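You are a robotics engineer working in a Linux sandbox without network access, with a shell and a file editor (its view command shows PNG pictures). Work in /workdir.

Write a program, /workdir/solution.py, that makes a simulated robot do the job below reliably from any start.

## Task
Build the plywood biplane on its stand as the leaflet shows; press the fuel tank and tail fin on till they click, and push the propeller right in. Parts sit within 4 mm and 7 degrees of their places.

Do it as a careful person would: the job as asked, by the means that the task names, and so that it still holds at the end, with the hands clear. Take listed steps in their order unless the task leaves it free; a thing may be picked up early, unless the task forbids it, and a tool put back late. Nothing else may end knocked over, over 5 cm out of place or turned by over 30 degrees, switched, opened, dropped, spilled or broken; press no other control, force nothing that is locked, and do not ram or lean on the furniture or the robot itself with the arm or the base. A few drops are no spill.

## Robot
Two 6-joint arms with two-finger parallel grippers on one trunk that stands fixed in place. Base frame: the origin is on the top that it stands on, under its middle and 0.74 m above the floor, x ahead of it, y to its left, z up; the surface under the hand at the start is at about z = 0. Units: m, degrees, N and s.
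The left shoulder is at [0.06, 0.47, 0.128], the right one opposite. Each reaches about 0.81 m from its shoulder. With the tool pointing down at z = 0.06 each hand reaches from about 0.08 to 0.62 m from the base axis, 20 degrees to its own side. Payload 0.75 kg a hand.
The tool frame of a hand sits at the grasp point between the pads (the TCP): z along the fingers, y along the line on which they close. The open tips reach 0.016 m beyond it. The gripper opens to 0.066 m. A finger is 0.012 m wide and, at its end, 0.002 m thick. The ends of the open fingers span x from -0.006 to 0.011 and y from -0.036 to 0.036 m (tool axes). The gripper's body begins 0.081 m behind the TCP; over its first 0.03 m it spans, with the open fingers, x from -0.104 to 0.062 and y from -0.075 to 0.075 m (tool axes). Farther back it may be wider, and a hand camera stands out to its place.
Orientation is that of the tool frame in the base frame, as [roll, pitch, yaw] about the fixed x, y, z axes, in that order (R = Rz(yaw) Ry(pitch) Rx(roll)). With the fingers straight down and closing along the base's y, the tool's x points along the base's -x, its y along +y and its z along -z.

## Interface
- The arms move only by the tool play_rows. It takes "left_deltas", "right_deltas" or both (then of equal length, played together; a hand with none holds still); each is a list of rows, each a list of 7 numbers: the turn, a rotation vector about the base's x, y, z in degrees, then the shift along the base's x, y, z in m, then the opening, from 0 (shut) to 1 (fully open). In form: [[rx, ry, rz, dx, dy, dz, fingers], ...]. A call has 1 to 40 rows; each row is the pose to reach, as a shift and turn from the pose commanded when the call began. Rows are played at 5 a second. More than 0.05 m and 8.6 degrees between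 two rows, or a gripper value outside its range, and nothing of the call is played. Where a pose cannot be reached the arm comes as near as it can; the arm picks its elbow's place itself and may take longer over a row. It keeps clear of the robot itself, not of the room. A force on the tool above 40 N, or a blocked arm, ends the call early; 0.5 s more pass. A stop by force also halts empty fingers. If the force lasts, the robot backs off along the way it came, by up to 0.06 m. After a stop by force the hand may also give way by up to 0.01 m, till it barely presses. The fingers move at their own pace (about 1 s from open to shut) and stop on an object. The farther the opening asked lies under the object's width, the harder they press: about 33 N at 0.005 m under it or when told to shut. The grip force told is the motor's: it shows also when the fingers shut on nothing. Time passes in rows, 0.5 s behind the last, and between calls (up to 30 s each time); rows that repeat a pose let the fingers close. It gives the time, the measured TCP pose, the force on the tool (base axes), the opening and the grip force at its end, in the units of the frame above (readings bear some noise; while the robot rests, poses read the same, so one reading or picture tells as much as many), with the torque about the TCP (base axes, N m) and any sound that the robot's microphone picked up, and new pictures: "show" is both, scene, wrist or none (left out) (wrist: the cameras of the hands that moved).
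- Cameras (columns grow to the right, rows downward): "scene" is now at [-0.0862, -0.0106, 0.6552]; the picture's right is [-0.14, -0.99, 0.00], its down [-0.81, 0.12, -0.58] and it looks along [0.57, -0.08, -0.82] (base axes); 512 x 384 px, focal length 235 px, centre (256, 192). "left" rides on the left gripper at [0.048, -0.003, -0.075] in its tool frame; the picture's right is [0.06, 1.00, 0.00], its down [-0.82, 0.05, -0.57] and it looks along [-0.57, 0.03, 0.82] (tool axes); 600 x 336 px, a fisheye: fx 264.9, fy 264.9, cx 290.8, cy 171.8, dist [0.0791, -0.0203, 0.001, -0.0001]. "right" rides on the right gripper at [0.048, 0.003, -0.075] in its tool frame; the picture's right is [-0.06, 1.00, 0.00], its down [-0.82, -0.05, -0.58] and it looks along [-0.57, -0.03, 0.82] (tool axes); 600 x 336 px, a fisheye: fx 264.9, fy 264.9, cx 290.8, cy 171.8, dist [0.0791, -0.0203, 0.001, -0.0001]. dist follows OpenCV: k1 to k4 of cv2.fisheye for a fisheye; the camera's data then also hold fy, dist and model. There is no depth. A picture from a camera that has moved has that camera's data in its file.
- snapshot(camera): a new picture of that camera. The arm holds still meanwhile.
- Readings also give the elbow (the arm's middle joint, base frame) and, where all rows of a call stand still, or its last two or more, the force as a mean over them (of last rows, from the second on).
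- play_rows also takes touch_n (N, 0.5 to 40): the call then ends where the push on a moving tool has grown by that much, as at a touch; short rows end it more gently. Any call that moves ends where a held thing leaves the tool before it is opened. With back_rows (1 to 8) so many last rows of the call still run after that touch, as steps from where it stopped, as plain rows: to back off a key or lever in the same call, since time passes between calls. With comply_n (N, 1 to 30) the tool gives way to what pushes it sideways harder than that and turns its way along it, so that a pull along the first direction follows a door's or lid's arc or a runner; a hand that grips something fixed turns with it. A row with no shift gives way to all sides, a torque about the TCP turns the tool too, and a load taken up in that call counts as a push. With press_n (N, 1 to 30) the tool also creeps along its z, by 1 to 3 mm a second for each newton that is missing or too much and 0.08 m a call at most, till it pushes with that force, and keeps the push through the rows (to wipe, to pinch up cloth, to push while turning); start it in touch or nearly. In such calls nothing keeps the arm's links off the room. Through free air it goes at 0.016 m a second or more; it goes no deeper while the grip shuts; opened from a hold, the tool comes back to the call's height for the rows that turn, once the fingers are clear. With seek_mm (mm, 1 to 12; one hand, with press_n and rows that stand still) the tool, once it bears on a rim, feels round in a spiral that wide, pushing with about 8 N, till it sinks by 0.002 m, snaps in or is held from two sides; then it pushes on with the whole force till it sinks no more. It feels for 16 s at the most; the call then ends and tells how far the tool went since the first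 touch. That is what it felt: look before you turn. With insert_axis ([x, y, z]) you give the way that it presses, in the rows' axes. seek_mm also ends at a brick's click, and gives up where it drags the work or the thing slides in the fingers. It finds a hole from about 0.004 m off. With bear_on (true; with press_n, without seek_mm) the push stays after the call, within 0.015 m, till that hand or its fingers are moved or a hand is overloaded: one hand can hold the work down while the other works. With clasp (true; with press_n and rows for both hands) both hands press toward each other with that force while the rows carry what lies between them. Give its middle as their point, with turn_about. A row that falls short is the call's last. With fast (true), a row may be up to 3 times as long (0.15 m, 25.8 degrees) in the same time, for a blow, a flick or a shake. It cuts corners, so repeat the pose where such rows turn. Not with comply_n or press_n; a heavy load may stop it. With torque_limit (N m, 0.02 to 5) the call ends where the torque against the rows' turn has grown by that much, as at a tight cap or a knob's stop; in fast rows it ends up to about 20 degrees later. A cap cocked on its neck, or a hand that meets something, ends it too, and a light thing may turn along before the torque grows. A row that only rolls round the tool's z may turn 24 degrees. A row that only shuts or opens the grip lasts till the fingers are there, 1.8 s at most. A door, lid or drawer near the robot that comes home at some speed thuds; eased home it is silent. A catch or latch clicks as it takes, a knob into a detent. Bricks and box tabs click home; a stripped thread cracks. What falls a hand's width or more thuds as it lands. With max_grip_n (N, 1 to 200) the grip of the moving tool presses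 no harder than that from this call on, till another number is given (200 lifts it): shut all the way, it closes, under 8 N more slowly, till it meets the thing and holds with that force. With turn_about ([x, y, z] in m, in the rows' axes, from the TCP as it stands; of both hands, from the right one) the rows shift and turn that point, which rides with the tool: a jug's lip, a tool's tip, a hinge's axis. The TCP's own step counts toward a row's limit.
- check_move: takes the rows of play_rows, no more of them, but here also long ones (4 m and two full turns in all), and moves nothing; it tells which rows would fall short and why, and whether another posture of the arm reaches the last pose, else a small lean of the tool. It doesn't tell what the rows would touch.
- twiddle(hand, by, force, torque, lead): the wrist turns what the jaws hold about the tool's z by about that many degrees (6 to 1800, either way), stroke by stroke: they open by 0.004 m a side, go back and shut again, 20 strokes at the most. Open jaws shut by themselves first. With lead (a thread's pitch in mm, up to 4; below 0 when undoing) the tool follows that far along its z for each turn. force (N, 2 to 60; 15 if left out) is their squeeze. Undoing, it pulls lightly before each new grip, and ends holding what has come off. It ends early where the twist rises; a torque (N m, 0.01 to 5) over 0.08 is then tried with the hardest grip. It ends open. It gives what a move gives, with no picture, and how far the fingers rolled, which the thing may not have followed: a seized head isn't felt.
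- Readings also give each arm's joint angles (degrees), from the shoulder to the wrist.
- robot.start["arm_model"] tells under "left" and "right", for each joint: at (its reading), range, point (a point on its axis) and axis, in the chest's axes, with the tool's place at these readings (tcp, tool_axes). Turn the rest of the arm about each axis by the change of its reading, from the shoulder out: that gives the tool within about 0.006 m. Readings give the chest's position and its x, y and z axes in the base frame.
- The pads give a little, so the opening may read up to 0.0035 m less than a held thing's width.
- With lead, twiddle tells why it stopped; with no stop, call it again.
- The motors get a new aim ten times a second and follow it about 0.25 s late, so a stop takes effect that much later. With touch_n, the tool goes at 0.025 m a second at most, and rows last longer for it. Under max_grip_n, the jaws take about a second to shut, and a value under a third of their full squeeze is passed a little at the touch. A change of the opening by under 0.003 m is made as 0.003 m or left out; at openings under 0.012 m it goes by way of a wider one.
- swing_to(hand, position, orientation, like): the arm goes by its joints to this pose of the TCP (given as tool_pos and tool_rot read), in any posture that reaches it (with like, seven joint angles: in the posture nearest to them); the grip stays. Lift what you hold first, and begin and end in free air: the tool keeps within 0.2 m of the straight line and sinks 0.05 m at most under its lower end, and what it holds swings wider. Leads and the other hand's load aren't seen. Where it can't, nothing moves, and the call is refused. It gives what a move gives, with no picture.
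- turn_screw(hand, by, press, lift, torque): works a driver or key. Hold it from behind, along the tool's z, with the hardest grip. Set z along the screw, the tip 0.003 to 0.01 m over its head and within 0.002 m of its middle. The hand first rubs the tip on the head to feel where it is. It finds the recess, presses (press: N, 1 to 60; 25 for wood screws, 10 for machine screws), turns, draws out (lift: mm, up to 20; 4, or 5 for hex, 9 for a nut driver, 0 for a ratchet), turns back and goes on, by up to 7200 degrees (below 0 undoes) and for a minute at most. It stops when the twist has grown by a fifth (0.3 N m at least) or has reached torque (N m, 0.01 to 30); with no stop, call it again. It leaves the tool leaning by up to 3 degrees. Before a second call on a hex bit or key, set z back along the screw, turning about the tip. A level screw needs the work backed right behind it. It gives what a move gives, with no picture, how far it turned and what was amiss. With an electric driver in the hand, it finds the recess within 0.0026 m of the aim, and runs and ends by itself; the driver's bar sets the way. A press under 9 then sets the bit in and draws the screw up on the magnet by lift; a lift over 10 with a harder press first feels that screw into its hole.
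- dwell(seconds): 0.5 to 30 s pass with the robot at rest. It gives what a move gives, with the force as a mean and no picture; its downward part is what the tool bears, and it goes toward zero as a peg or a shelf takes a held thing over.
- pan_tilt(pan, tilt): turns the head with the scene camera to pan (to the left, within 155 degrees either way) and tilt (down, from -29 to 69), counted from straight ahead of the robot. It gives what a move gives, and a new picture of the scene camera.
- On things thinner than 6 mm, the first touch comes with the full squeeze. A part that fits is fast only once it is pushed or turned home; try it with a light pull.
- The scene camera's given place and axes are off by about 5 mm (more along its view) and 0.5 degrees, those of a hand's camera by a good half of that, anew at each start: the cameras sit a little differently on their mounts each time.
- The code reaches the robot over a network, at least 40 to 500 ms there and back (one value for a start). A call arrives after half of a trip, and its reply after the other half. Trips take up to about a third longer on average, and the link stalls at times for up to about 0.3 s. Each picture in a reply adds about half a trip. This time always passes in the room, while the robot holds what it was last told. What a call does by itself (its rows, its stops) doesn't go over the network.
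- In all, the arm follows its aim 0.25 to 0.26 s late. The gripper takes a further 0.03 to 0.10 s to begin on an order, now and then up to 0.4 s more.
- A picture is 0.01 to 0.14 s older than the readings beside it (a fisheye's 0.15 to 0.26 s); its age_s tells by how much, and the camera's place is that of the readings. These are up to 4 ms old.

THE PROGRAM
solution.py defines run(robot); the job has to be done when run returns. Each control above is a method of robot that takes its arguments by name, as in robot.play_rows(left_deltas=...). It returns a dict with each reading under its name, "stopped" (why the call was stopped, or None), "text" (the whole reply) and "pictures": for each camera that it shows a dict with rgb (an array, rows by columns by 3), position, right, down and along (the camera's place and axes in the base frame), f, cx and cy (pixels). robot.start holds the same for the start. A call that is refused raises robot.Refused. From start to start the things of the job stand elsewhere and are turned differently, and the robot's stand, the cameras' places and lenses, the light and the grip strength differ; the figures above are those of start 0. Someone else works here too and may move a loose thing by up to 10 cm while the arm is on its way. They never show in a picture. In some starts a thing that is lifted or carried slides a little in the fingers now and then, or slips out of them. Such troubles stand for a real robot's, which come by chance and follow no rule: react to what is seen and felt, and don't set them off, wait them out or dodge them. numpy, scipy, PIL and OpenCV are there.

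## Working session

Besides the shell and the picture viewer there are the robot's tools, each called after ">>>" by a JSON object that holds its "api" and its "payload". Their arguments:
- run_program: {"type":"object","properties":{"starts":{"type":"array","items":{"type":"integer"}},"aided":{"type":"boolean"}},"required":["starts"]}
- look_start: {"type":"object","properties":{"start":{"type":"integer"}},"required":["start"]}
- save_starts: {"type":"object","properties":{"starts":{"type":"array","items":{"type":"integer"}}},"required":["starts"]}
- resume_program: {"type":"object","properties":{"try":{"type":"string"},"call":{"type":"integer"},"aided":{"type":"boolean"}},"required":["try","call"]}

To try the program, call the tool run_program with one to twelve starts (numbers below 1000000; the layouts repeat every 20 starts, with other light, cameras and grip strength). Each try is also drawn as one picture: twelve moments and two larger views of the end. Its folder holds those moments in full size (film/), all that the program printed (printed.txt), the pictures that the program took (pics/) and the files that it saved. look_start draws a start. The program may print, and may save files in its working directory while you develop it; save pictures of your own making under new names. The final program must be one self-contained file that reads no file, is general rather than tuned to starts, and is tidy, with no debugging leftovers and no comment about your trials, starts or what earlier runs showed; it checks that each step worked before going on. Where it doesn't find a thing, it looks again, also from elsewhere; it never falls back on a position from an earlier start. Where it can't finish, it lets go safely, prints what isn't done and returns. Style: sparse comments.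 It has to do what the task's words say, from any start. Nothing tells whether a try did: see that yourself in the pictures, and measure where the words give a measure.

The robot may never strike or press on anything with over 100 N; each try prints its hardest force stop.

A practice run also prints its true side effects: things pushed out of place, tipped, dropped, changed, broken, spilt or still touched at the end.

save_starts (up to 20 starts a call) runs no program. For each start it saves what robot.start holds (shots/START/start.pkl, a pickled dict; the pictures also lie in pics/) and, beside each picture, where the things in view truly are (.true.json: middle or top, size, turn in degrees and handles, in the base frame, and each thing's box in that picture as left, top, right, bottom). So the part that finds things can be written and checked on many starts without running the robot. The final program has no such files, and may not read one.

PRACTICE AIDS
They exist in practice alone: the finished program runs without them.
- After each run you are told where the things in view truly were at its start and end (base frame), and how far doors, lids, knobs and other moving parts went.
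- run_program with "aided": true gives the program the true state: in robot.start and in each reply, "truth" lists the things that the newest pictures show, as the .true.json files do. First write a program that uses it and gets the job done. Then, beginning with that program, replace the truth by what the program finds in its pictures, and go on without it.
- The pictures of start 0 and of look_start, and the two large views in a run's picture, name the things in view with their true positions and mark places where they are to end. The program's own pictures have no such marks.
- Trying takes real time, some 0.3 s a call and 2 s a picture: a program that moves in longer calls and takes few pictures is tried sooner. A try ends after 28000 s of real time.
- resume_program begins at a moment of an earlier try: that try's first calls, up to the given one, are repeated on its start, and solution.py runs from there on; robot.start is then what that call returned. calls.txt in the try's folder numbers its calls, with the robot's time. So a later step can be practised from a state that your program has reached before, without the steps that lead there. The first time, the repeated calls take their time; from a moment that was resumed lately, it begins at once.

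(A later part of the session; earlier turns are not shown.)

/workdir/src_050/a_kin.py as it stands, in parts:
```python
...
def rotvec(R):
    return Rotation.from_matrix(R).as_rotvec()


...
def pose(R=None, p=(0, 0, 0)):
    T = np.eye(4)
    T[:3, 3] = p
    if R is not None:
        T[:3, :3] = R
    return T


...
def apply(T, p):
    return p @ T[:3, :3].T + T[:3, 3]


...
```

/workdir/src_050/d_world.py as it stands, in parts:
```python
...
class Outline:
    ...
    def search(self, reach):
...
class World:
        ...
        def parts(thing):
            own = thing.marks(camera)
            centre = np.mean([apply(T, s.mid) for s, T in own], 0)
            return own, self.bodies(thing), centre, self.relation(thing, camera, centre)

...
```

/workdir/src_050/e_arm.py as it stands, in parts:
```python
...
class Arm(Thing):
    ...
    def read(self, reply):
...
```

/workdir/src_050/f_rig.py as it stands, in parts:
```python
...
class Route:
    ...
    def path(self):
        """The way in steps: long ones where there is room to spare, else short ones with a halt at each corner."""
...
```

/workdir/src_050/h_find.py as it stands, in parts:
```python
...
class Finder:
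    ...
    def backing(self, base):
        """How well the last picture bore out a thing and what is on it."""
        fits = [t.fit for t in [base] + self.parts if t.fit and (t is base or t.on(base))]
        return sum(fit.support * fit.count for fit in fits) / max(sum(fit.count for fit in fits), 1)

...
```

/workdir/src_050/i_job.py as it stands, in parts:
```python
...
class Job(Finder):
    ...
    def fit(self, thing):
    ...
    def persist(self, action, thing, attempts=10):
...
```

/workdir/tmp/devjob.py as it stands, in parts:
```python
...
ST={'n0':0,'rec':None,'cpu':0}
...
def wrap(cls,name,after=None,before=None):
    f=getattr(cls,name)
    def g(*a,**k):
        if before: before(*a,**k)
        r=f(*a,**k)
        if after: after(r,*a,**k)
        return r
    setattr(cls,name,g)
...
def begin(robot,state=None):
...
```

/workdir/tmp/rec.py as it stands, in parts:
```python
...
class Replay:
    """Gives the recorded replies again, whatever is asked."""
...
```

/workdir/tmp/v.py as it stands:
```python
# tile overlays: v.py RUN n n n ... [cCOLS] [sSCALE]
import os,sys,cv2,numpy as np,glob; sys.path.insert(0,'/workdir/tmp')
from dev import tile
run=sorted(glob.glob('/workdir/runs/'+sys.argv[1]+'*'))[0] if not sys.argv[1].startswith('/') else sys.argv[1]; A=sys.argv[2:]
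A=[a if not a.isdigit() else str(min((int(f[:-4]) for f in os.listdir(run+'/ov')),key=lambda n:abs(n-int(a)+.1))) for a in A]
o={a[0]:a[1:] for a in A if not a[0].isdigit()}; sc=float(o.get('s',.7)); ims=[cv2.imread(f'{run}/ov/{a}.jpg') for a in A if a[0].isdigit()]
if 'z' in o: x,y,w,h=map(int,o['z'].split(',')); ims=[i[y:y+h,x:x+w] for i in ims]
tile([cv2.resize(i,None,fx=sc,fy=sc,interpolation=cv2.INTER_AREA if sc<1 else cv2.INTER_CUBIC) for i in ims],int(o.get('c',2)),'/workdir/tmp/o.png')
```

View /workdir/tmp/o.png

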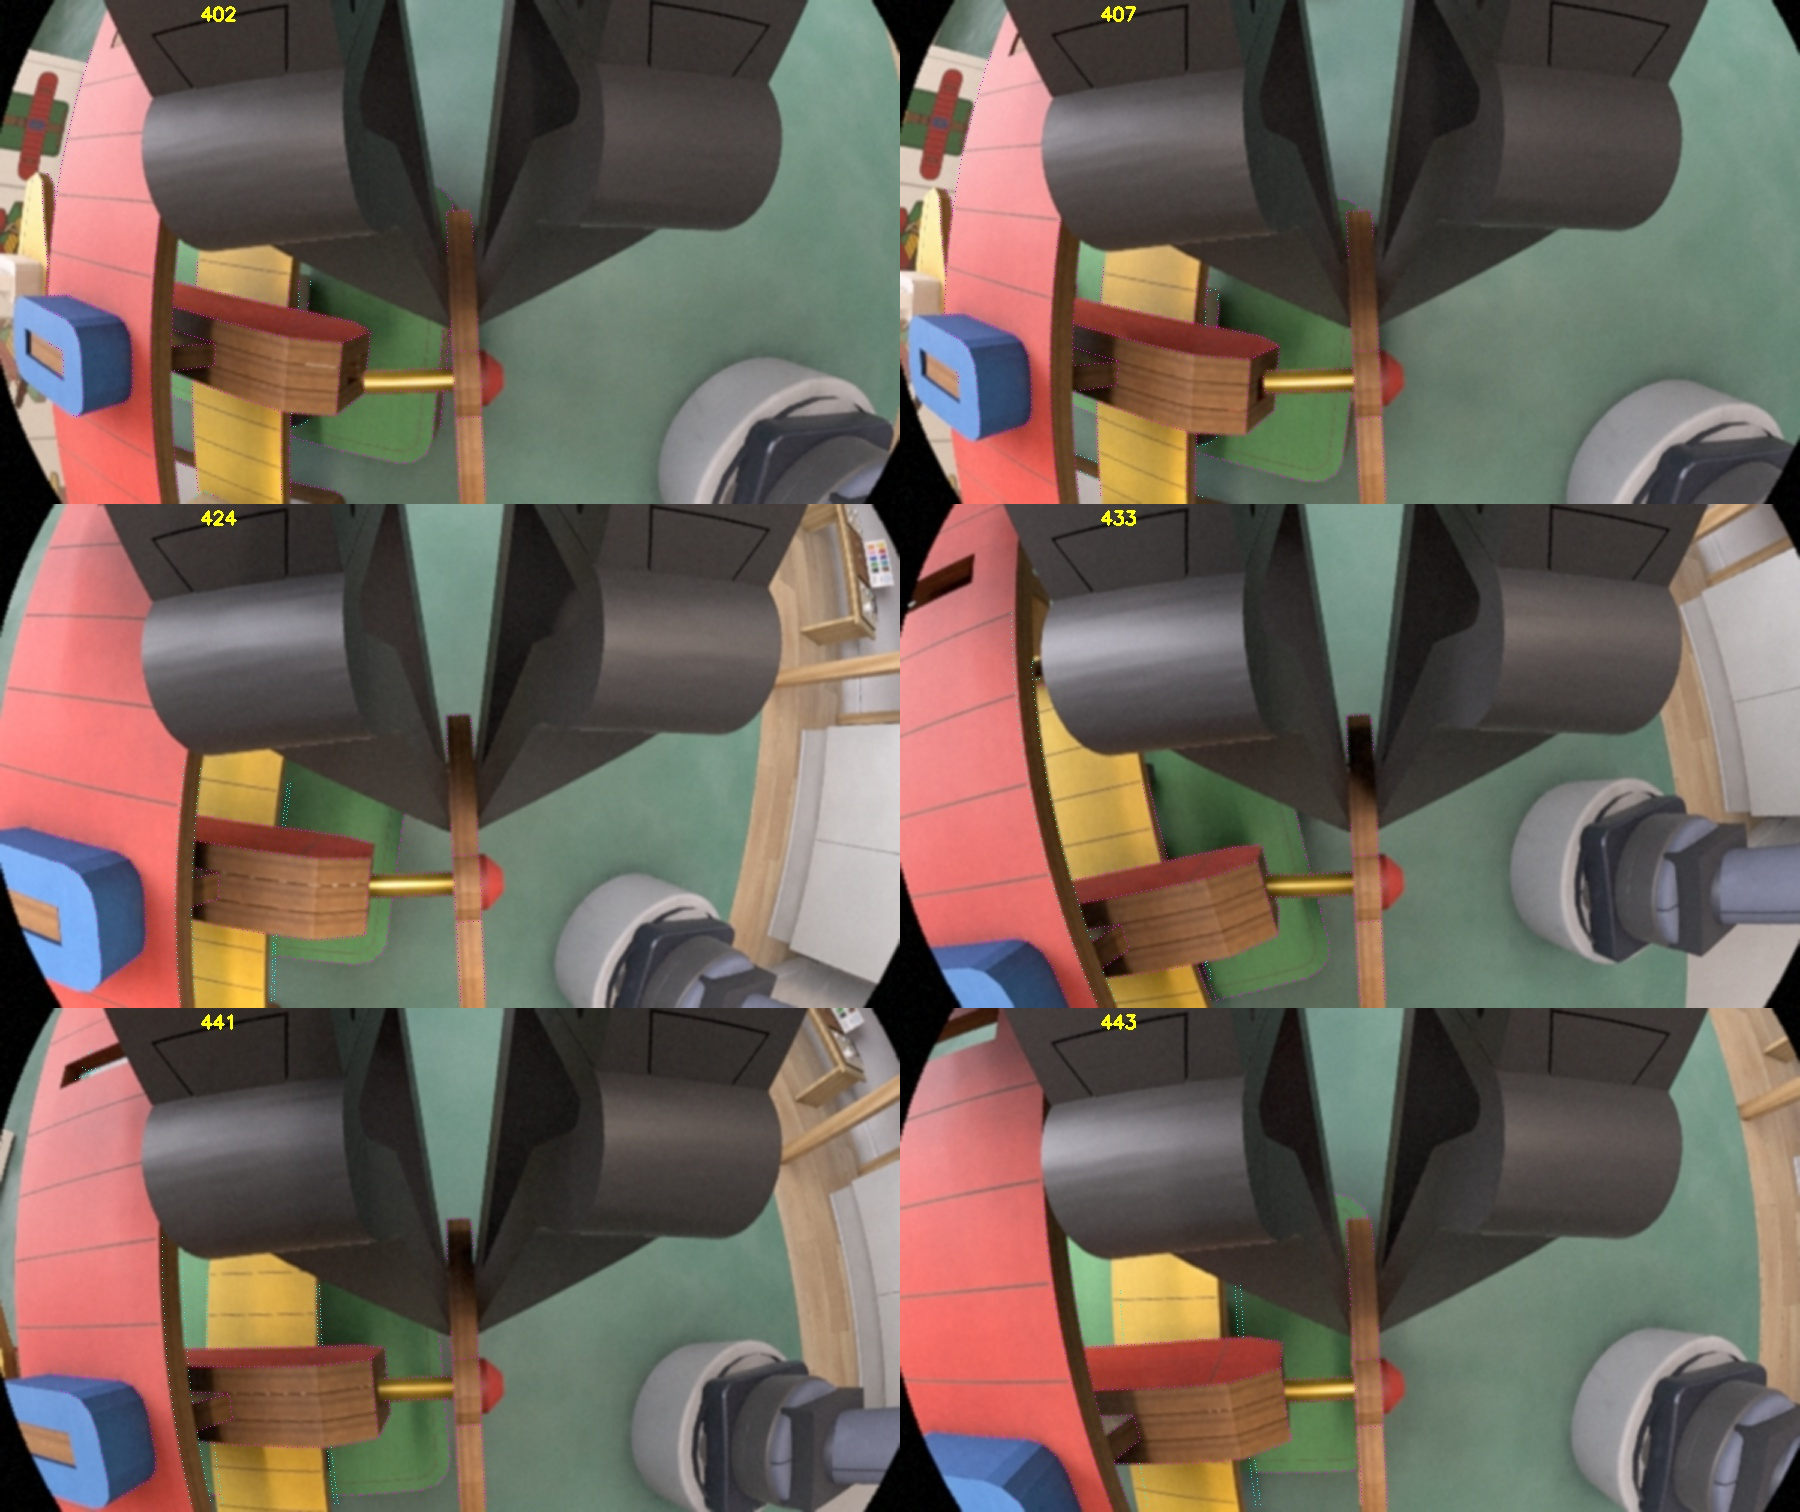

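```bash
cd /workdir && python3 tmp/v.py 051_start319 498 524 526 533 c2 s0.8; python3 - <<'E'
import glob,re
for r in sorted(glob.glob('/workdir/runs/04[679]_*')+glob.glob('/workdir/runs/051_*')):
    L=open(r+'/log.txt').read().split('\n'); on=False; out=[]
    for l in L:
        if 'took propeller' in l: on=True
        if 'DONE prop' in l or 'TROUBLE' in l and on: break
        m=re.search(r'stage \[(.*?)\] seen \[(.*?)\]',l)
        if on and m:
            s=[float(x) for x in m[1].split()]; p=[float(x) for x in m[2].split()]
            if s[2]==-1 and s[3]==1: out.append('%s%+.1f,%+.1f,%.1f'%(('(%s%s)'%('+' if s[4]>0 else '-','U' if s[5]>0 else 'D') if abs(s[0])==.6 and abs(s[1])==.6 else ''),*p))
            elif s[2]==-22: out.append('P%.0f[%+.1f,%+.1f]'%(p[2],p[0],p[1]))
            elif s[2]==10: out.append('W')
    print(r[-12:].replace('start',''),' '.join(out)[:230])
E
```

```text
Traceback (most recent call last):
  File "<stdin>", line 9, in <module>
ValueError: could not convert string to float: ']'
```

View /workdir/tmp/o.png

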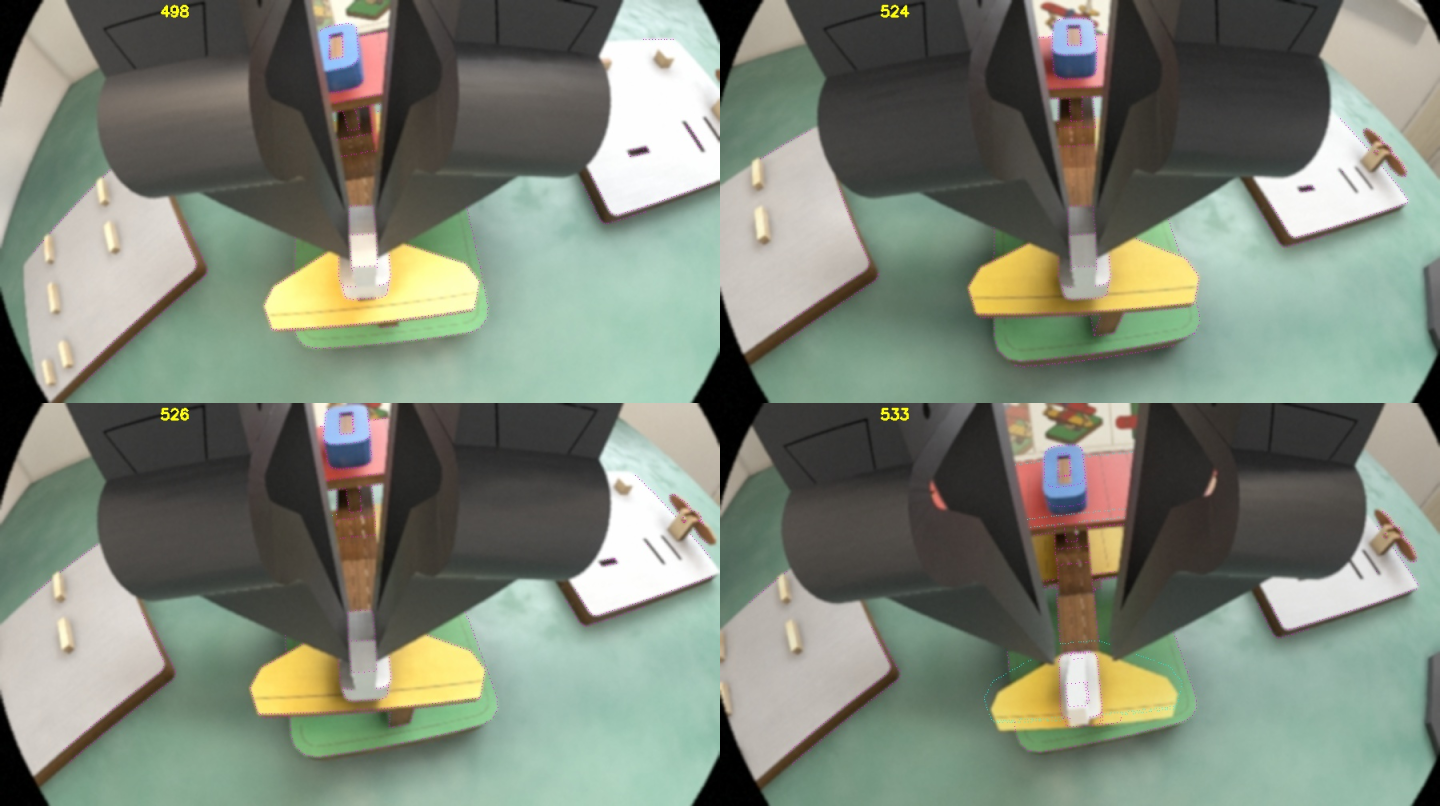

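```bash
cd /workdir && cat src/c_parts.py | sed -n 25,62p | cut -c1-200; python3 tmp/v.py 051_start319 494 503 507 509 513 518 520 522 c4 s1 z270,190,400,300; python3 - <<'E'
import glob,re
for r in sorted(glob.glob('/workdir/runs/04[679]_*')+glob.glob('/workdir/runs/051_*')):
    L=open(r+'/log.txt').read().split('\n'); on=False; out=[]
    for l in L:
        if 'took propeller' in l: on=True
        if 'DONE prop' in l or 'TROUBLE' in l and on: break
        m=re.search(r'stage +\[(.*?)\] +seen +\[(.*?)\]',l)
        if on and m:
            s=[float(x) for x in m[1].split()]; p=[float(x) for x in m[2].split()]
            if s[2]==-1 and s[3]==1: out.append('%s%+.1f,%+.1f,%.1f'%(('(%s%s)'%('+' if s[4]>0 else '-','U' if s[5]>0 else 'D') if abs(s[0])==.6 and abs(s[1])==.6 else ''),*p))
            elif s[2]==-22: out.append('P%.0f[%+.1f]'%(p[2],p[1]))
            elif s[2]==10: out.append('W')
    print(r[-3:],' '.join(out)[:200])
E
```

```text
def block(x, y, z, material='dark'):
    return Hull([(a, b, c) for a in x for b in y for c in z], material)


def wing(span, chord, corner, colour):
    slots = [rect(SLOT, 20), rect(SLOT, 26, 78), rect(SLOT, 26, -78)]
    return Shape(Prism('z', 0, 6, [rounded(span, chord, corner), *slots], colour))


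def leaflet(margin):
    front = -96 - margin / 4
    return Shape(Prism('x', -210 - margin, 210 + margin, [[(front, 0), (96, 0), (70, 265), (front + 156, 265)]], 'white', 'white'), step=15 * MM)


def finger(sign):
    blade = [(x, sign * y, z) for x, y, z in [(-.9, 0, 16), (8.9, 0, 16), (8.9, 2, 16), (-.9, 2, 16),
                                              (-19.6, 5.2, -37), (20.8, 5.2, -37), (20.8, 20.4, -37), (-19.6, 20.4, -37)]]
    knuckle = [(x, sign * y, z) for x, z in [(-19, -37), (22, -37), (29, -43), (30, -52), (25, -60), (22, -82), (-22, -82), (-26, -58)] for y in (5.5, 24)]
    shape = Shape(Hull(blade, 'dark', quiet=False), Hull(knuckle, 'dark'))
    shape.crease[:] = False
    return shape


SLOT = 6.3
BLADE = [(0, 0), (5, 1.35), (8.3, 4), (22, 2), (38, 5), (42, 10), (38, 15), (22, 18), (8.3, 16), (5, 18.65), (0, 20)]
SHAPES = {
    'stand': Shape(Prism('z', 1.8, 20, [rounded(124, 184, 14), rect(24.2, SLOT, 0, -26)], 'green'),
                   Prism('x', -6, 6, [[(60, 20), (82, 20), (77, 82), (65, 82)]], 'green')),
    'wing board': Shape(Prism('z', 0, 16, [rounded(260, 200, 6)], 'grey'),
                        *[block((x - 4, x + 4), y, (16, 25), 'ply')
                          for xs, y in (((-55, 55), (48, 88)), ((-55, 55), (-23, 13)), ((-92, -52), (-89, -63))) for x in xs]),
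    'fuselage board': Shape(Prism('z', 0, 16, [rounded(250, 190, 6), rect(24, 6, -66, -48), rect(6, 26, 16.5, -46), rect(6, 26, 54.5, -46)], 'grey'),
                            Prism('x', 76, 90, [[(-40, 16), (-20, 16), (-20, 50), (-26, 50), (-26, 40), (-34, 40), (-34, 50), (-40, 50)]], 'ply', quiet=True),
                            block((93, 105), (-36, -24), (16, 33), 'ply'), block((-54, -34), (49, 55), (16, 29), 'ply'),
                            block((45, 61), (44, 60), (16, 33), 'ply')),
    'leaflet': leaflet(16),
    'undercarriage': Shape(
        Prism('y', -3, 3, [mirrored([(12, 0), (12, 12), (17, 12), (17, 23), (38, 23), (38, 33), (13.4, 46)]), [(-15.4, 31), (15.4, 31), (0, 40.3)]], 'ply'),Traceback (most recent call last):
  File "<stdin>", line 9, in <module>
ValueError: could not convert string to float: ']'
```

View /workdir/tmp/o.png

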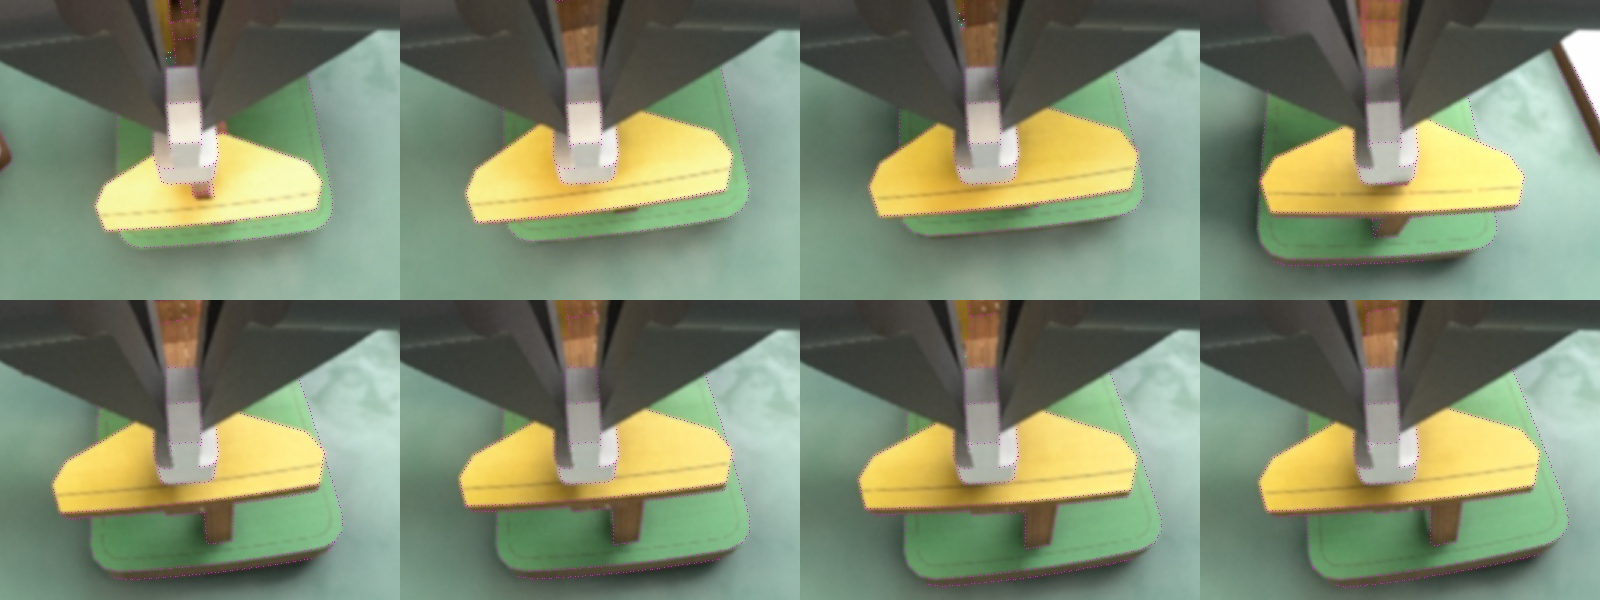

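```bash
cd /workdir && export OMP_NUM_THREADS=1 && sed -n 62,85p src/c_parts.py | cut -c1-220 | grep -A6 "'fuselage'"; cat > tmp/rel.py <<'E'
# rel.py RUN K a b: the model's pose relative to the stand at each look
import sys,os; sys.path[:0]=['/workdir/tmp']; os.makedirs('/tmp/w/%s'%sys.argv[1],exist_ok=True); os.chdir('/tmp/w/%s'%sys.argv[1])
from devjob import *
run,K,a,b=sys.argv[1],*map(int,sys.argv[2:5])
R=Replay(run); job=begin(R,'%s/state_%s.pkl'%(run,K)); R.n=ST['n0']; R.C=R.C[:b+1]
def show(r,rig,*x,**k):
    if R.n<a: return
    S=inv(job.stand.pose()); F=S@job.fuselage.pose(); U=S@job.parts[0].pose(); t=job.parts[K]
    print(R.n,'fus rot',(rotvec(F[:3,:3])/DEG).round(1),'tail',((apply(F,[0,.068,.02])-apply(job.fuselage.place,[0,.068,.02]))*1e3).round(1),'mouth',((apply(F,[0,-.029,0])-apply(job.fuselage.place,[0,-.029,0]))*1e3).round(1),
      'uc',(rotvec(U[:3,:3])/DEG).round(1),'S',(job.stand.pose()[:2,3]*1e3).round(1),round(np.arctan2(job.stand.pose()[1,0],job.stand.pose()[0,0])/DEG,1),'sup %.2f %.2f'%(job.backing(job.stand),job.stand.fit.support if job.stand.fit else -1))
wrap(Rig,'look',show)
for x in job.rig.arms: x.adrift=False
job.parts[K].clicks=job.rig.clicks
try: job.persist(job.fit,job.parts[K])
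except End: pass
E
(timeout 550 python3 tmp/rel.py 051_start319 8 440 540 > tmp/r1.txt 2>&1 & timeout 550 python3 tmp/rel.py 051_start304 9 396 447 > tmp/r2.txt 2>&1; wait); tr -s ' ' < tmp/r1.txt | cut -c1-170; echo; tr -s ' ' < tmp/r2.txt | cut -c1-170
```

```text
    'fuselage': Shape(
        Prism('x', -9.25, 9.25, [[(-83.5, 28.7), (-72.8, 34.7), (-2.9, 34.7), (1.1, 25.7), (17.1, 25.7), (21.1, 32.7), (49.2, 25.7), (83.2, 25.7),
                                  (83.2, 16), (58, 16), (1.5, 0), (-61.5, 0), (-74.8, 2), (-83.5, 9.8)]], 'red'),
        Prism('x', -3, 3, [[(-50.5, 34.7), (-45, 51.9), (-38.9, 51.9), *tab(-38.9, -18.9, 70), (-18.9, 51.9), (-12.8, 51.9), (-7.2, 34.7)]], 'ply'),
        Prism('x', -3, 3, [[(60.1, 25.7), *tab(60.1, 76.1, 43.7), (76.1, 25.7)]], 'ply')),
    'strut': Shape(Prism('x', -3, 3, [mirrored([(11.8, 0), (13, 1.2), (13, 6), (18, 6), (18, 16.5), (6, 32), (18, 47.5), (18, 58), (13, 58), (13, 62.8), (11.8, 64)]),
                                      [(-10, 51.8), (10, 51.8), (0, 37)], [(-10, 12.2), (10, 12.2), (0, 27)]], 'ply')),
464 fus rot [0.3 0.4 0. ] tail [-0.1 -0. 0.4] mouth [-0.2 0.1 -0.1] uc [-0. -0.1 0.2] S [275.7 -48.5] 87.5 sup 0.93 0.93
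468 fus rot [ 0.1 0.4 -0.1] tail [-0. -0.2 0.2] mouth [-0.2 -0.1 0.2] uc [0.1 0. 0.2] S [275.4 -48.7] 87.4 sup 0.85 0.87
470 fus rot [0. 0.5 0. ] tail [-0. -0.1 0.3] mouth [-0.2 -0.1 0.3] uc [0.1 0.1 0.3] S [275.5 -48.7] 87.4 sup 0.82 0.85
476 fus rot [-0. 0.4 0. ] tail [-0.1 -0.1 0.4] mouth [-0.2 -0.1 0.4] uc [0.1 0.1 0.4] S [275.5 -48.8] 87.4 sup 0.81 0.86
478 fus rot [ 0. 0.4 -0.1] tail [ 0.1 -0.3 0.4] mouth [-0.3 -0.3 0.4] uc [0.2 0. 0.2] S [275.3 -48.8] 87.6 sup 0.83 0.84
481 fus rot [ 0. 0.3 -0.2] tail [ 0.1 -0.3 0.4] mouth [-0.3 -0.3 0.4] uc [0.2 0. 0.2] S [275.2 -48.8] 87.6 sup 0.95 1.00
483 fus rot [ 0. 0.3 -0.2] tail [ 0.1 -0.4 0.4] mouth [-0.3 -0.4 0.4] uc [0.3 0. 0.2] S [275.1 -48.8] 87.6 sup 0.87 0.00
492 fus rot [ 0. 0.3 -0.2] tail [ 0.1 -0.4 0.5] mouth [-0.3 -0.4 0.4] uc [0.3 0. 0.2] S [275.2 -48.7] 87.6 sup 0.97 0.00
494 fus rot [ 0. 0.2 -0.1] tail [-0.2 -0.5 0.4] mouth [-0.4 -0.5 0.4] uc [0.3 0. 0.2] S [275.3 -48.7] 87.6 sup 0.93 0.99
496 fus rot [ 0. 0.2 -0.1] tail [-0.2 -0.5 0.4] mouth [-0.4 -0.5 0.3] uc [0.3 0. 0.2] S [275.3 -48.6] 87.6 sup 0.90 0.94
498 fus rot [ 0. 0.2 -0.1] tail [-0.1 -0.5 0.4] mouth [-0.4 -0.5 0.3] uc [0.3 0. 0.1] S [275.3 -48.6] 87.7 sup 0.90 0.96
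501 fus rot [-0.4 1.5 -0.5] tail [ 1.2 0.3 -0.1] mouth [-0.2 0.2 0.6] uc [-0.1 0.3 -0.1] S [275.2 -48.7] 87.8 sup 0.90 0.96
503 fus rot [-1.1 5.7 0. ] tail [ 4.7 1. -0.5] mouth [2.8 0.6 1.5] uc [-0.4 2.9 0.1] S [275.2 -48.4] 88.0 sup 0.90 0.93
505 fus rot [-2.2 9.1 -0.7] tail [ 8.3 2. -1.4] mouth [4.2 1.3 2.7] uc [-0.9 4.3 -0.2] S [275.1 -48.4] 87.9 sup 0.87 0.88
507 fus rot [-3.6 13.5 -1.4] tail [11.4 3.9 -1.5] mouth [5.1 2.9 5.4] uc [-0.7 4.1 -0.2] S [275. -48.6] 87.9 sup 0.87 0.86
509 fus rot [-2.3 7.5 -2.5] tail [10.2 3.1 -0.7] mouth [3.5 2.5 3.7] uc [-0.7 3.1 -1.1] S [275.2 -48.5] 87.9 sup 0.78 0.79
511 fus rot [-2.2 7.2 -2.3] tail [10.1 3.2 -0.4] mouth [4. 2.7 3.7] uc [-0.8 3.3 -1. ] S [275.2 -48.5] 87.8 sup 0.83 0.80
513 fus rot [-2.1 7. -2.2] tail [ 9.9 3.1 -0.3] mouth [3.9 2.5 3.6] uc [-0.7 3.2 -1. ] S [275.1 -48.5] 87.8 sup 0.84 0.80
516 fus rot [-1.6 8.3 -1.9] tail [ 9.2 1.8 -0.3] mouth [3.3 1.4 2.8] uc [-0.2 3.1 -0.8] S [275.1 -48.4] 87.8 sup 0.85 0.81
518 fus rot [-1.8 8. -3.1] tail [11. 0.7 -0.4] mouth [3.1 0.3 3.3] uc [-0.1 2.7 -0.7] S [275.1 -48.5] 87.8 sup 0.85 0.82
520 fus rot [-2.5 6.7 -5.3] tail [14.8 -0.7 -1.4] mouth [ 3.8 -1. 3.6] uc [-0. 2.6 -0.7] S [275.2 -48.2] 87.9 sup 0.85 0.81
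522 fus rot [-4. 6.9 -5.3] tail [15.6 -0.9 -2.8] mouth [ 4.7 -1.5 4.6] uc [-0. 2.5 -0.6] S [275.2 -47.8] 87.6 sup 0.83 0.81
524 fus rot [-5. 6.1 -5.3] tail [15.8 0.7 -4.3] mouth [ 5.2 -0.2 4.8] uc [-0.1 2.4 -0.6] S [275.2 -48. ] 87.7 sup 0.77 0.80
526 fus rot [-3.9 3.7 -6.3] tail [15.6 0. -3.2] mouth [ 3.8 -0.5 3.8] uc [ 0. 2.4 -1.8] S [273.8 -50.9] 89.4 sup 0.85 0.90
533 fus rot [-1.1 3.9 -6.9] tail [16.5 0.3 -1.2] mouth [3.5 0.7 1.1] uc [-0. 2.4 -1.4] S [275. -55.2] 91.3 sup 0.56 0.83
the fin is not home
538 fus rot [-1. 3.9 -6.8] tail [16.4 0.2 -1. ] mouth [3.6 0.6 1.2] uc [-0.4 3.1 -2. ] S [274.8 -55.3] 91.2 sup 0.55 0.76

396 fus rot [ 0.3 -0. -1.7] tail [ 3. -0.2 0.6] mouth [ 0.1 -0.1 0.1] uc [ 0.2 0.4 -0.9] S [247. -54.4] -90.5 sup 0.00 -1.00
398 fus rot [ 0.4 -0.1 -1.8] tail [ 3. -0.6 0.7] mouth [ 0.1 -0.4 0. ] uc [ 0.3 0.2 -0.9] S [247.2 -54.4] -90.4 sup 0.89 0.91
400 fus rot [ 0.4 -0.1 -1.8] tail [ 3. -0.6 0.8] mouth [ 0.1 -0.4 0.1] uc [ 0.4 0.2 -1. ] S [247.1 -54.4] -90.5 sup 0.87 0.93
402 fus rot [ 0.3 -0.1 -1.7] tail [ 3. -0.7 0.7] mouth [ 0.1 -0.5 0.2] uc [ 0.4 0.2 -0.9] S [247.1 -54.4] -90.5 sup 0.85 0.93
405 fus rot [ 0.1 0.5 -0.2] tail [ 1.5 -0.3 0.6] mouth [ 0.9 -0.3 0.4] uc [ 0.2 0.7 -0.1] S [247.2 -54.5] -90.4 sup 0.85 0.95
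407 fus rot [-0.6 0.3 0.9] tail [-0.6 1.5 -0.1] mouth [0.9 1.3 0.9] uc [-0.9 0.4 0.3] S [247.5 -54. ] -90.3 sup 0.85 0.92
409 fus rot [ 0.2 -0.1 1.1] tail [-1.5 -0. 1. ] mouth [0.5 0.1 0.7] uc [0.1 0. 0.5] S [247.6 -54.4] -90.6 sup 0.89 0.87
411 fus rot [ 0.2 -0.1 1.1] tail [-1.5 -0. 1. ] mouth [0.5 0.1 0.7] uc [0.1 0. 0.5] S [247.6 -54.4] -90.6 sup 0.88 0.99
413 fus rot [ 0.2 -0.1 1.1] tail [-1.5 0. 0.9] mouth [0.4 0.1 0.6] uc [0.1 0. 0.5] S [247.6 -54.4] -90.6 sup 0.84 1.00
415 fus rot [ 0.1 -0.1 1.1] tail [-1.5 0. 0.8] mouth [0.4 0.1 0.6] uc [0.1 0. 0.5] S [247.6 -54.4] -90.6 sup 0.85 0.99
418 fus rot [-1.2 -0.2 1.1] tail [-2. 1.1 -0.9] mouth [-0.1 0.8 1.1] uc [-0.5 -0.3 0.6] S [247.9 -55.2] -90.5 sup 0.83 0.96
420 fus rot [-2.5 1. 1.4] tail [-1.6 2.6 -2.6] mouth [0.5 1.9 1.7] uc [-1.4 0.1 0.5] S [247.8 -56.3] -90.1 sup 0.83 0.99
422 fus rot [-3.8 2.8 2.4] tail [-1.3 3. -1.4] mouth [1.9 2. 4.9] uc [-1. 0.4 0.4] S [247.4 -56.8] -90.2 sup 0.81 0.94
424 fus rot [-6.4 3.1 2.4] tail [-0.2 5.1 -1.7] mouth [3. 3.6 9.1] uc [-0.8 0.6 0.3] S [247.4 -58.4] -89.2 sup 0.48 1.00
426 fus rot [-1.2 -2. 0.6] tail [-1.5 0.3 1.2] mouth [ 0.2 -0.1 3.3] uc [-0.4 -0.2 0.2] S [247.5 -57.3] -89.1 sup 0.64 0.98
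428 fus rot [-1.3 -2. 0.5] tail [-1.3 0.2 0.9] mouth [ 0.2 -0.2 3.2] uc [-0.3 -0.2 0.3] S [247.7 -56.9] -89.0 sup 0.90 1.00
430 fus rot [-1.3 -2. 0.5] tail [-1.3 0.2 0.9] mouth [ 0.2 -0.2 3.2] uc [-0.3 -0.2 0.3] S [247.7 -57. ] -89.0 sup 0.89 1.00
433 fus rot [-2.3 -3. 0.2] tail [-1.2 2.4 0.1] mouth [0. 1.7 4. ] uc [-0.8 -1.1 0.8] S [248. -56.6] -88.5 sup 0.60 0.98
435 fus rot [-3. -5.2 -0.3] tail [-1.7 4.7 0.1] mouth [-0.6 3.8 5.2] uc [-0.7 -1.1 0.5] S [247.8 -57.1] -88.7 sup 0.53 0.98
437 fus rot [-4.5 -7. -0.3] tail [-2.4 5.6 -0.2] mouth [-0.9 4.3 7.6] uc [-0.6 -1.2 0.4] S [247.7 -57.3] -88.8 sup 0.52 0.98
439 fus rot [-7.1 -8.6 -0.8] tail [-2.2 6.8 -0.5] mouth [-1.5 5.1 11.8] uc [-0.5 -1.2 0.2] S [247.7 -57.2] -88.7 sup 0.54 0.96
441 fus rot [-7. -7.3 -0.3] tail [-2.7 10.2 -0.4] mouth [-1.4 8.5 11.6] uc [-0.6 -1.1 0.2] S [247.6 -57.3] -88.6 sup 0.61 0.97
443 fus rot [ 7.5 -9. 2.5] tail [-10.4 13.3 27. ] mouth [-2.1 16.9 15.1] uc [-0.4 -0.9 0.2] S [247.6 -56.6] -88.7 sup 0.60 0.88
445 fus rot [ 7.6 -7.6 5.3] tail [-16.2 17. 27.6] mouth [-4. 21. 15.8] uc [-0.6 -1.5 0.4] S [247.6 -56.8] -88.9 sup 0.53 0.92
447 fus rot [ 7.4 -6.7 7.6] tail [-20.4 18.9 28.1] mouth [-4.8 23.3 16.7] uc [-0.6 -1.9 0.5] S [248.3 -56. ] -88.4 sup 0.53 0.99
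```

```bash
cd /workdir && cat > tmp/pent.py <<'E'
import glob,re,sys
def nums(s): return [float(x) for x in re.findall(r'-?\d+\.?\d*',s)]
for r in sorted(sum((glob.glob('/workdir/runs/%s_*'%a) for a in sys.argv[1:]),[])):
    L=open(r+'/log.txt').read().split('\n'); on=False; out=[]
    for l in L:
        if 'took propeller' in l: on=True
        if on and ('DONE prop' in l or 'TROUBLE' in l): break
        m=re.search(r'stage(.*?)seen(.*?)rot',l)
        if on and m:
            s,p=nums(m[1]),nums(m[2])
            if s[2]==-1 and s[3]==1: out.append('%s%+.1f,%+.1f,%.1f'%(('(%s%s)'%('+' if s[4]>0 else '-','U' if s[5]>0 else 'D') if abs(s[0])==.6 and abs(s[1])==.6 else ''),*p))
            elif s[2]==-22: out.append('P%.0f[%+.1f]'%(p[2],p[1]))
            elif s[2]==10: out.append('W')
    print(r[-3:],' '.join(out)[:260])
E
python3 tmp/pent.py 046 047 049 051
```

```text
241 (-D)+0.2,-0.2,-3.1 P-22[-0.4]
242 (-D)+0.7,-0.4,-3.0 P-22[-1.5] P-22[+0.6] P-23[-4.3]
244 (+D)-0.5,-0.9,-1.0 -0.6,-1.3,-3.8 P-22[-1.7] P-22[+0.1]
245 (+D)-0.3,+0.1,-2.7 P-22[+0.2]
246 (+D)-0.2,-1.6,-3.7 P-22[-3.3]
248 (-D)-0.0,-0.5,-1.7 +0.6,-0.3,-4.1 P-24[-0.2]
249 (-D)+0.6,-1.0,-2.4 P-22[-1.7]
250 (-D)+0.2,+0.1,-3.1 P-16[+0.0] P-21[+0.4] P-22[-0.3] P-22[-0.6]
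253 (-D)+0.8,-1.3,-2.0 +0.4,-1.7,-3.9 P-22[-2.5]
255 (-D)-0.0,-0.9,-2.0 P-22[-0.6]
256 (-D)+0.0,-0.6,-4.3 P-22[-1.6] P-21[-4.4]
259 (-D)+0.5,+0.0,-3.2 P-22[-1.0]
243 (-D)+1.6,-5.0,0.8 W (+U)-0.2,-0.6,-4.3 P-21[-0.5]
247 (+D)-0.2,-0.8,-2.1 P-22[-0.7] P-22[-0.5]
251 (+D)+0.1,-1.4,-2.9 P-22[-3.3] P-23[+0.8] P-21[-4.7]
252 (+D)-1.1,-0.8,-0.9 +1.3,-0.7,-0.7 +2.2,-0.1,-0.4 W (-D)+0.5,-2.4,-2.0 P-21[-2.5] P-22[-0.2]
254 (-D)+0.3,+0.5,-3.1 P-21[+1.1] P-22[+1.2] P-22[+0.6] P-22[+1.3]
257 
258 (+D)-0.4,+0.2,-3.1 P-22[+0.2] P-22[-1.4] P-22[+1.6]
260 (-U)+0.5,-1.3,-2.7 P-22[-1.1]
266 (+D)+0.0,-0.9,-3.3 P-21[-1.1] P-22[-1.1] P-22[-0.8]
268 (-D)+0.2,-1.2,-3.3 P-22[-0.9]
275 (-D)+0.3,-0.7,-3.4 P-22[-0.8]
279 (-D)+0.6,-0.6,-2.6 P-22[-0.8] P-22[+0.7] P-22[-2.0]
280 (-U)-0.5,-3.9,-2.3 W (+U)+0.3,-0.8,-0.9 -0.3,-0.4,-3.2 P-22[-0.3]
282 (-D)+0.5,-0.9,-3.1 P-22[-0.8]
285 (+D)-0.5,-0.7,-3.6 P-22[-1.7]
286 (+D)+0.6,-2.9,-4.6 P-21[-3.8]
289 (-D)+0.2,+0.2,-1.9 +0.2,+1.4,-2.3 P-22[+0.8]
291 (+D)+0.1,-1.3,-3.8 P-20[-0.9] P-22[-0.7]
292 (+D)+0.0,-0.2,-3.3 P-21[+0.3]
294 (-D)-0.6,-6.4,0.7 W (+D)+0.1,-0.3,-3.4 P-22[-0.9]
297 
298 (+D)-0.7,-0.5,-3.8 P-22[-0.1]
299 (-D)+0.2,+0.5,-3.1 P-22[+1.0]
303 (-D)+2.9,-5.9,0.7 W (+U)+0.9,-0.9,-1.9 +0.1,-0.4,-3.7 P-21[-0.2]
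304 (+D)-0.1,-1.3,-1.4 +1.1,-2.2,-0.3 W (+U)-0.3,-1.6,-1.6 -0.2,-1.2,-1.2 -0.2,-1.3,-1.4 -0.3,-1.3,-1.3 W (-U)+0.5,-1.4,-1.1 -0.7,-0.7,0.3 -0.5,-1.5,-0.2 +0.3,-1.2,-2.2 P-5[-1.5] P-5[-1.4] P-5[-1.4]
307 (+D)-0.2,-0.3,-2.5 P-21[-1.4]
308 (-D)+0.4,-0.4,-3.1 P-22[-0.5]
310 (-D)-0.1,-1.1,-4.1 P-22[-2.1]
312 (+D)-0.8,+4.5,-1.7 -1.0,+4.3,-2.9 W (-D)-0.3,+1.5,-1.9 -0.7,+2.6,-2.2 W (+U)+1.2,-3.5,1.1 -0.3,+0.0,-3.7 W (-U)-1.5,-4.9,1.1 -0.4,+1.6,-3.3 P-16[+3.5] W
313 (-D)+0.6,-2.1,-2.8 P-22[-3.2]
315 (+D)-0.4,+3.4,-2.5 P-22[+2.4]
316 (-D)+0.2,-0.4,-4.1 P-22[-1.4]
317 (+D)+0.1,-1.0,-4.2 P-22[-1.7]
319 
320 (-U)-0.1,-4.1,-0.3 -0.8,-0.0,-0.8 +0.3,-0.1,-4.6 P-22[+0.4]
321 (-D)+0.3,+0.2,-3.1 P-22[-0.2]
```

```bash
cd /workdir && cat src/e_arm.py | sed -n 8,52p; sed -n 112,215p src/f_rig.py
```

```text
class Arm(Thing):
    """An arm, with what its joints are off by: always, under their load, and just now."""

    def __init__(self, world, side, reply):
        self.side, self.error, self.q, self.held, self.grip, self.looks = side, np.zeros(18), None, None, None, 0
        super().__init__(world, side, None, np.diag(np.r_[OFFSET, YIELD, PLAY] ** 2))
        self.read(reply)
        self.camera = Camera(world, 'camera', inv(self.tool) @ Camera.stated(reply['pictures'][side]), spread(3.2, .35), self)

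    def read(self, reply):
        self.tool = pose(Rotation.from_euler('xyz', reply[self.side + '_tool_rot'], degrees=True).as_matrix(), reply[self.side + '_tool_pos'])
        self.width, self.joints = reply[self.side + '_width'], list(reply[self.side + '_joint angles'])
        q, P = ik(self.side, self.tool), self.world.cov
        if self.q is not None:
            keep, k = np.exp(-abs(q - self.q) / (4 * DEG) - norm(q - self.q) / (30 * DEG)), np.arange(12, 18) + self.at.start
            self.error[12:] *= keep
            P[k] *= keep[:, None]
            P[:, k] *= keep
            P[k, k] += (1 - keep ** 2) * PLAY ** 2
        self.q, self.load = q, gravity_torques(self.side, q)
        self.correct(0)

    def correct(self, x):
        self.error += x
        self.bias = self.error[:6] + self.error[6:12] * self.load + self.error[12:]
        self.T, self.points, self.axes = chain(self.side, self.q + self.bias)

    def jacobian(self):
        J, joints = np.zeros((6, len(self.world.cov))), np.c_[np.cross(self.points, self.axes), self.axes].T
        J[:, self.at] = np.c_[joints, joints * self.load, joints]
        return J

    def bodies(self):
        return hand(self.T, self.width)

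    def empty(self):
        return self.held is None or self.width < self.grip.width - 4.5 * MM

    def marks(self, camera):
        return self.bodies()[:2] if camera is self.camera and self.looks < 3 and self.width > .06 else []


def hand(T, width):
    return [(FINGERS[0], shifted(T, T[:3, 1] * width / 2)), (FINGERS[1], shifted(T, -T[:3, 1] * width / 2)), (PALM, T)]
        self.head = Camera(self.world, 'head', self.stated, spread(5, .5))
        for arm in self.arms:
            arm.command, arm.adrift, arm.opening, arm.trim = arm.tool, True, WIDEST, np.array([0, -.24, -.06, 0, 0, 0]) * DEG

    def other(self, arm):
        return self.arms[arm is self.arms[0]]

    def call(self, control, **arguments):
        reply = getattr(self.robot, control)(**arguments)
        for arm in self.arms:
            if arm.side + '_tool_pos' in reply:
                arm.read(reply)
        heard = reply['text'].partition('heard')[2].partition('\n')[0]
        self.clicks += heard.count('snap') + heard.count('click') - heard.count('pop')
        return reply

    def snapshot(self, arm):
        return Picture(self.call('snapshot', camera=arm.side)['pictures'][arm.side], arm.camera)

    def look(self, arm, *focus):
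        picture = self.snapshot(arm)
        self.world.observe(picture, focus)
        arm.looks += arm.seen
        return picture

    def calibrate(self, arm):
        """Finds how a camera sits on its hand: what changes in the picture as the fingers shut gives their outline."""
        self.anchor(arm)
        before = self.snapshot(arm).image
        self.fingers(arm, .02)
        picture, centre = self.snapshot(arm), apply(arm.pose(), PAD)
        change = np.log((picture.image + 10) / (before + 10))
        moved = np.clip(norm(change - np.median(change, (0, 1)), axis=2) / .12 - .5, 0, 1)
        moved = cv2.erode(cv2.medianBlur(moved, 5), np.ones((3, 3)))[..., None]
        picture.image = np.float32(moved * COLOURS['dark'][0] + (1 - moved) * arm.camera.mat)
        G = self.world.relation(arm, arm.camera, centre)
        fit = Fit(picture, arm.bodies()[:2], [], centre, G @ self.world.cov @ G.T + spread(.03, .02))
        if fit.support > .55:
            self.world.constrain(G, fit.motion, np.linalg.inv(fit.information / 15 + np.linalg.inv(spread(30, 10))))
        self.fingers(arm, WIDEST)
        self.look(arm)

    def look_round(self, pan, tilt):
        data = self.call('pan_tilt', pan=pan, tilt=tilt)['pictures']['scene']
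        self.head.T, self.stated = Camera.stated(data) @ inv(self.stated) @ self.head.T, Camera.stated(data)
        self.head.loosen(spread(1.5, .2))
        picture = Picture(data, self.head)
        self.world.observe(picture)
        return picture

    def aim(self, arm, q, lead=0):
        """The pose to command so that the arm truly comes to rest at the joint angles q."""
        load = gravity_torques(arm.side, q)
        return fk(arm.side, np.clip(q - arm.error[:6] - arm.error[6:12] * load - arm.error[12:] + SAG * load + arm.trim + lead, *STOPS))

    def anchor(self, arm):
        """The arm's command; if that isn't known exactly, it gets one where it stands."""
        if arm.adrift:
            T = self.aim(arm, arm.q + arm.bias)
            with contextlib.suppress(self.robot.Refused):
                reply = self.call('swing_to', hand=arm.side, position=T[:3, 3].tolist(), like=arm.joints,
                                  orientation=Rotation.from_matrix(T[:3, :3]).as_euler('xyz', degrees=True).tolist())
                arm.command, arm.adrift = arm.tool if reply['stopped'] else T, bool(reply['stopped'])
        return arm.command

    def play(self, arm, poses):
        rows = []
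        for A, B in zip([self.anchor(arm), *poses], poses):
            d = between(A, B)
            n = int(max(norm(d[:3]) / .048, norm(d[3:]) / (8.3 * DEG))) + 1
            rows += [nudged(A, d * (k + 1) / n) for k in range(n)]
        for k in range(0, len(rows), 40):
            steps = np.array([between(arm.command, T) for T in rows[k:k + 40]])
            deltas = np.c_[steps[:, 3:] / DEG, steps[:, :3], [arm.opening / WIDEST] * len(steps)].tolist()
            reply = self.call('play_rows', **{arm.side + '_deltas': deltas}, show='none')
            arm.command = rows[k + len(steps) - 1]
            if reply['stopped'] or any('out of reach' in key for key in reply):
                arm.command, arm.adrift = arm.tool, True
                raise Trouble('a move ended early: %s' % (reply['stopped'] or 'out of reach'))

    def fingers(self, arm, opening):
        arm.opening = min(opening, WIDEST)
        for _ in range(3 * (abs(arm.width - arm.opening) > 1.5 * MM)):
            width = arm.width
            self.play(arm, [self.anchor(arm)] * 3)
            if abs(arm.width - arm.opening) < 1.5 * MM or abs(arm.width - width) < .3 * MM:
                break

    def follow(self, arm, poses, point=PAD, pushes=None, tail=6):
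        """Leads the tool through true poses, with a point of it pushing with the given forces.

        Moving joints are led by their friction, and the others are shaken by as much so that they don't stick.
        """
        last, rows, n = arm.q + arm.bias, [], len(poses) + tail
        for k in range(n):
            i = min(k, len(poses) - 1)
            q = ik(arm.side, poses[i])
            T, points, axes = chain(arm.side, q)
            J = np.cross(axes, apply(T, point) - points)
            if k == 0:
                signs = SIGNS[norm((SIGNS * FRICTION) @ J, axis=1).argmin()]
            moving, last = np.clip((q - last) / (.5 * FRICTION), -1, 1), q
            shake = 1.2 * signs * (-1) ** (k // 2) * min(1, (n - 1 - k) / max(tail / 2, 1))
            strain = 0 if pushes is None else J @ pushes[i] / STIFFNESS
```

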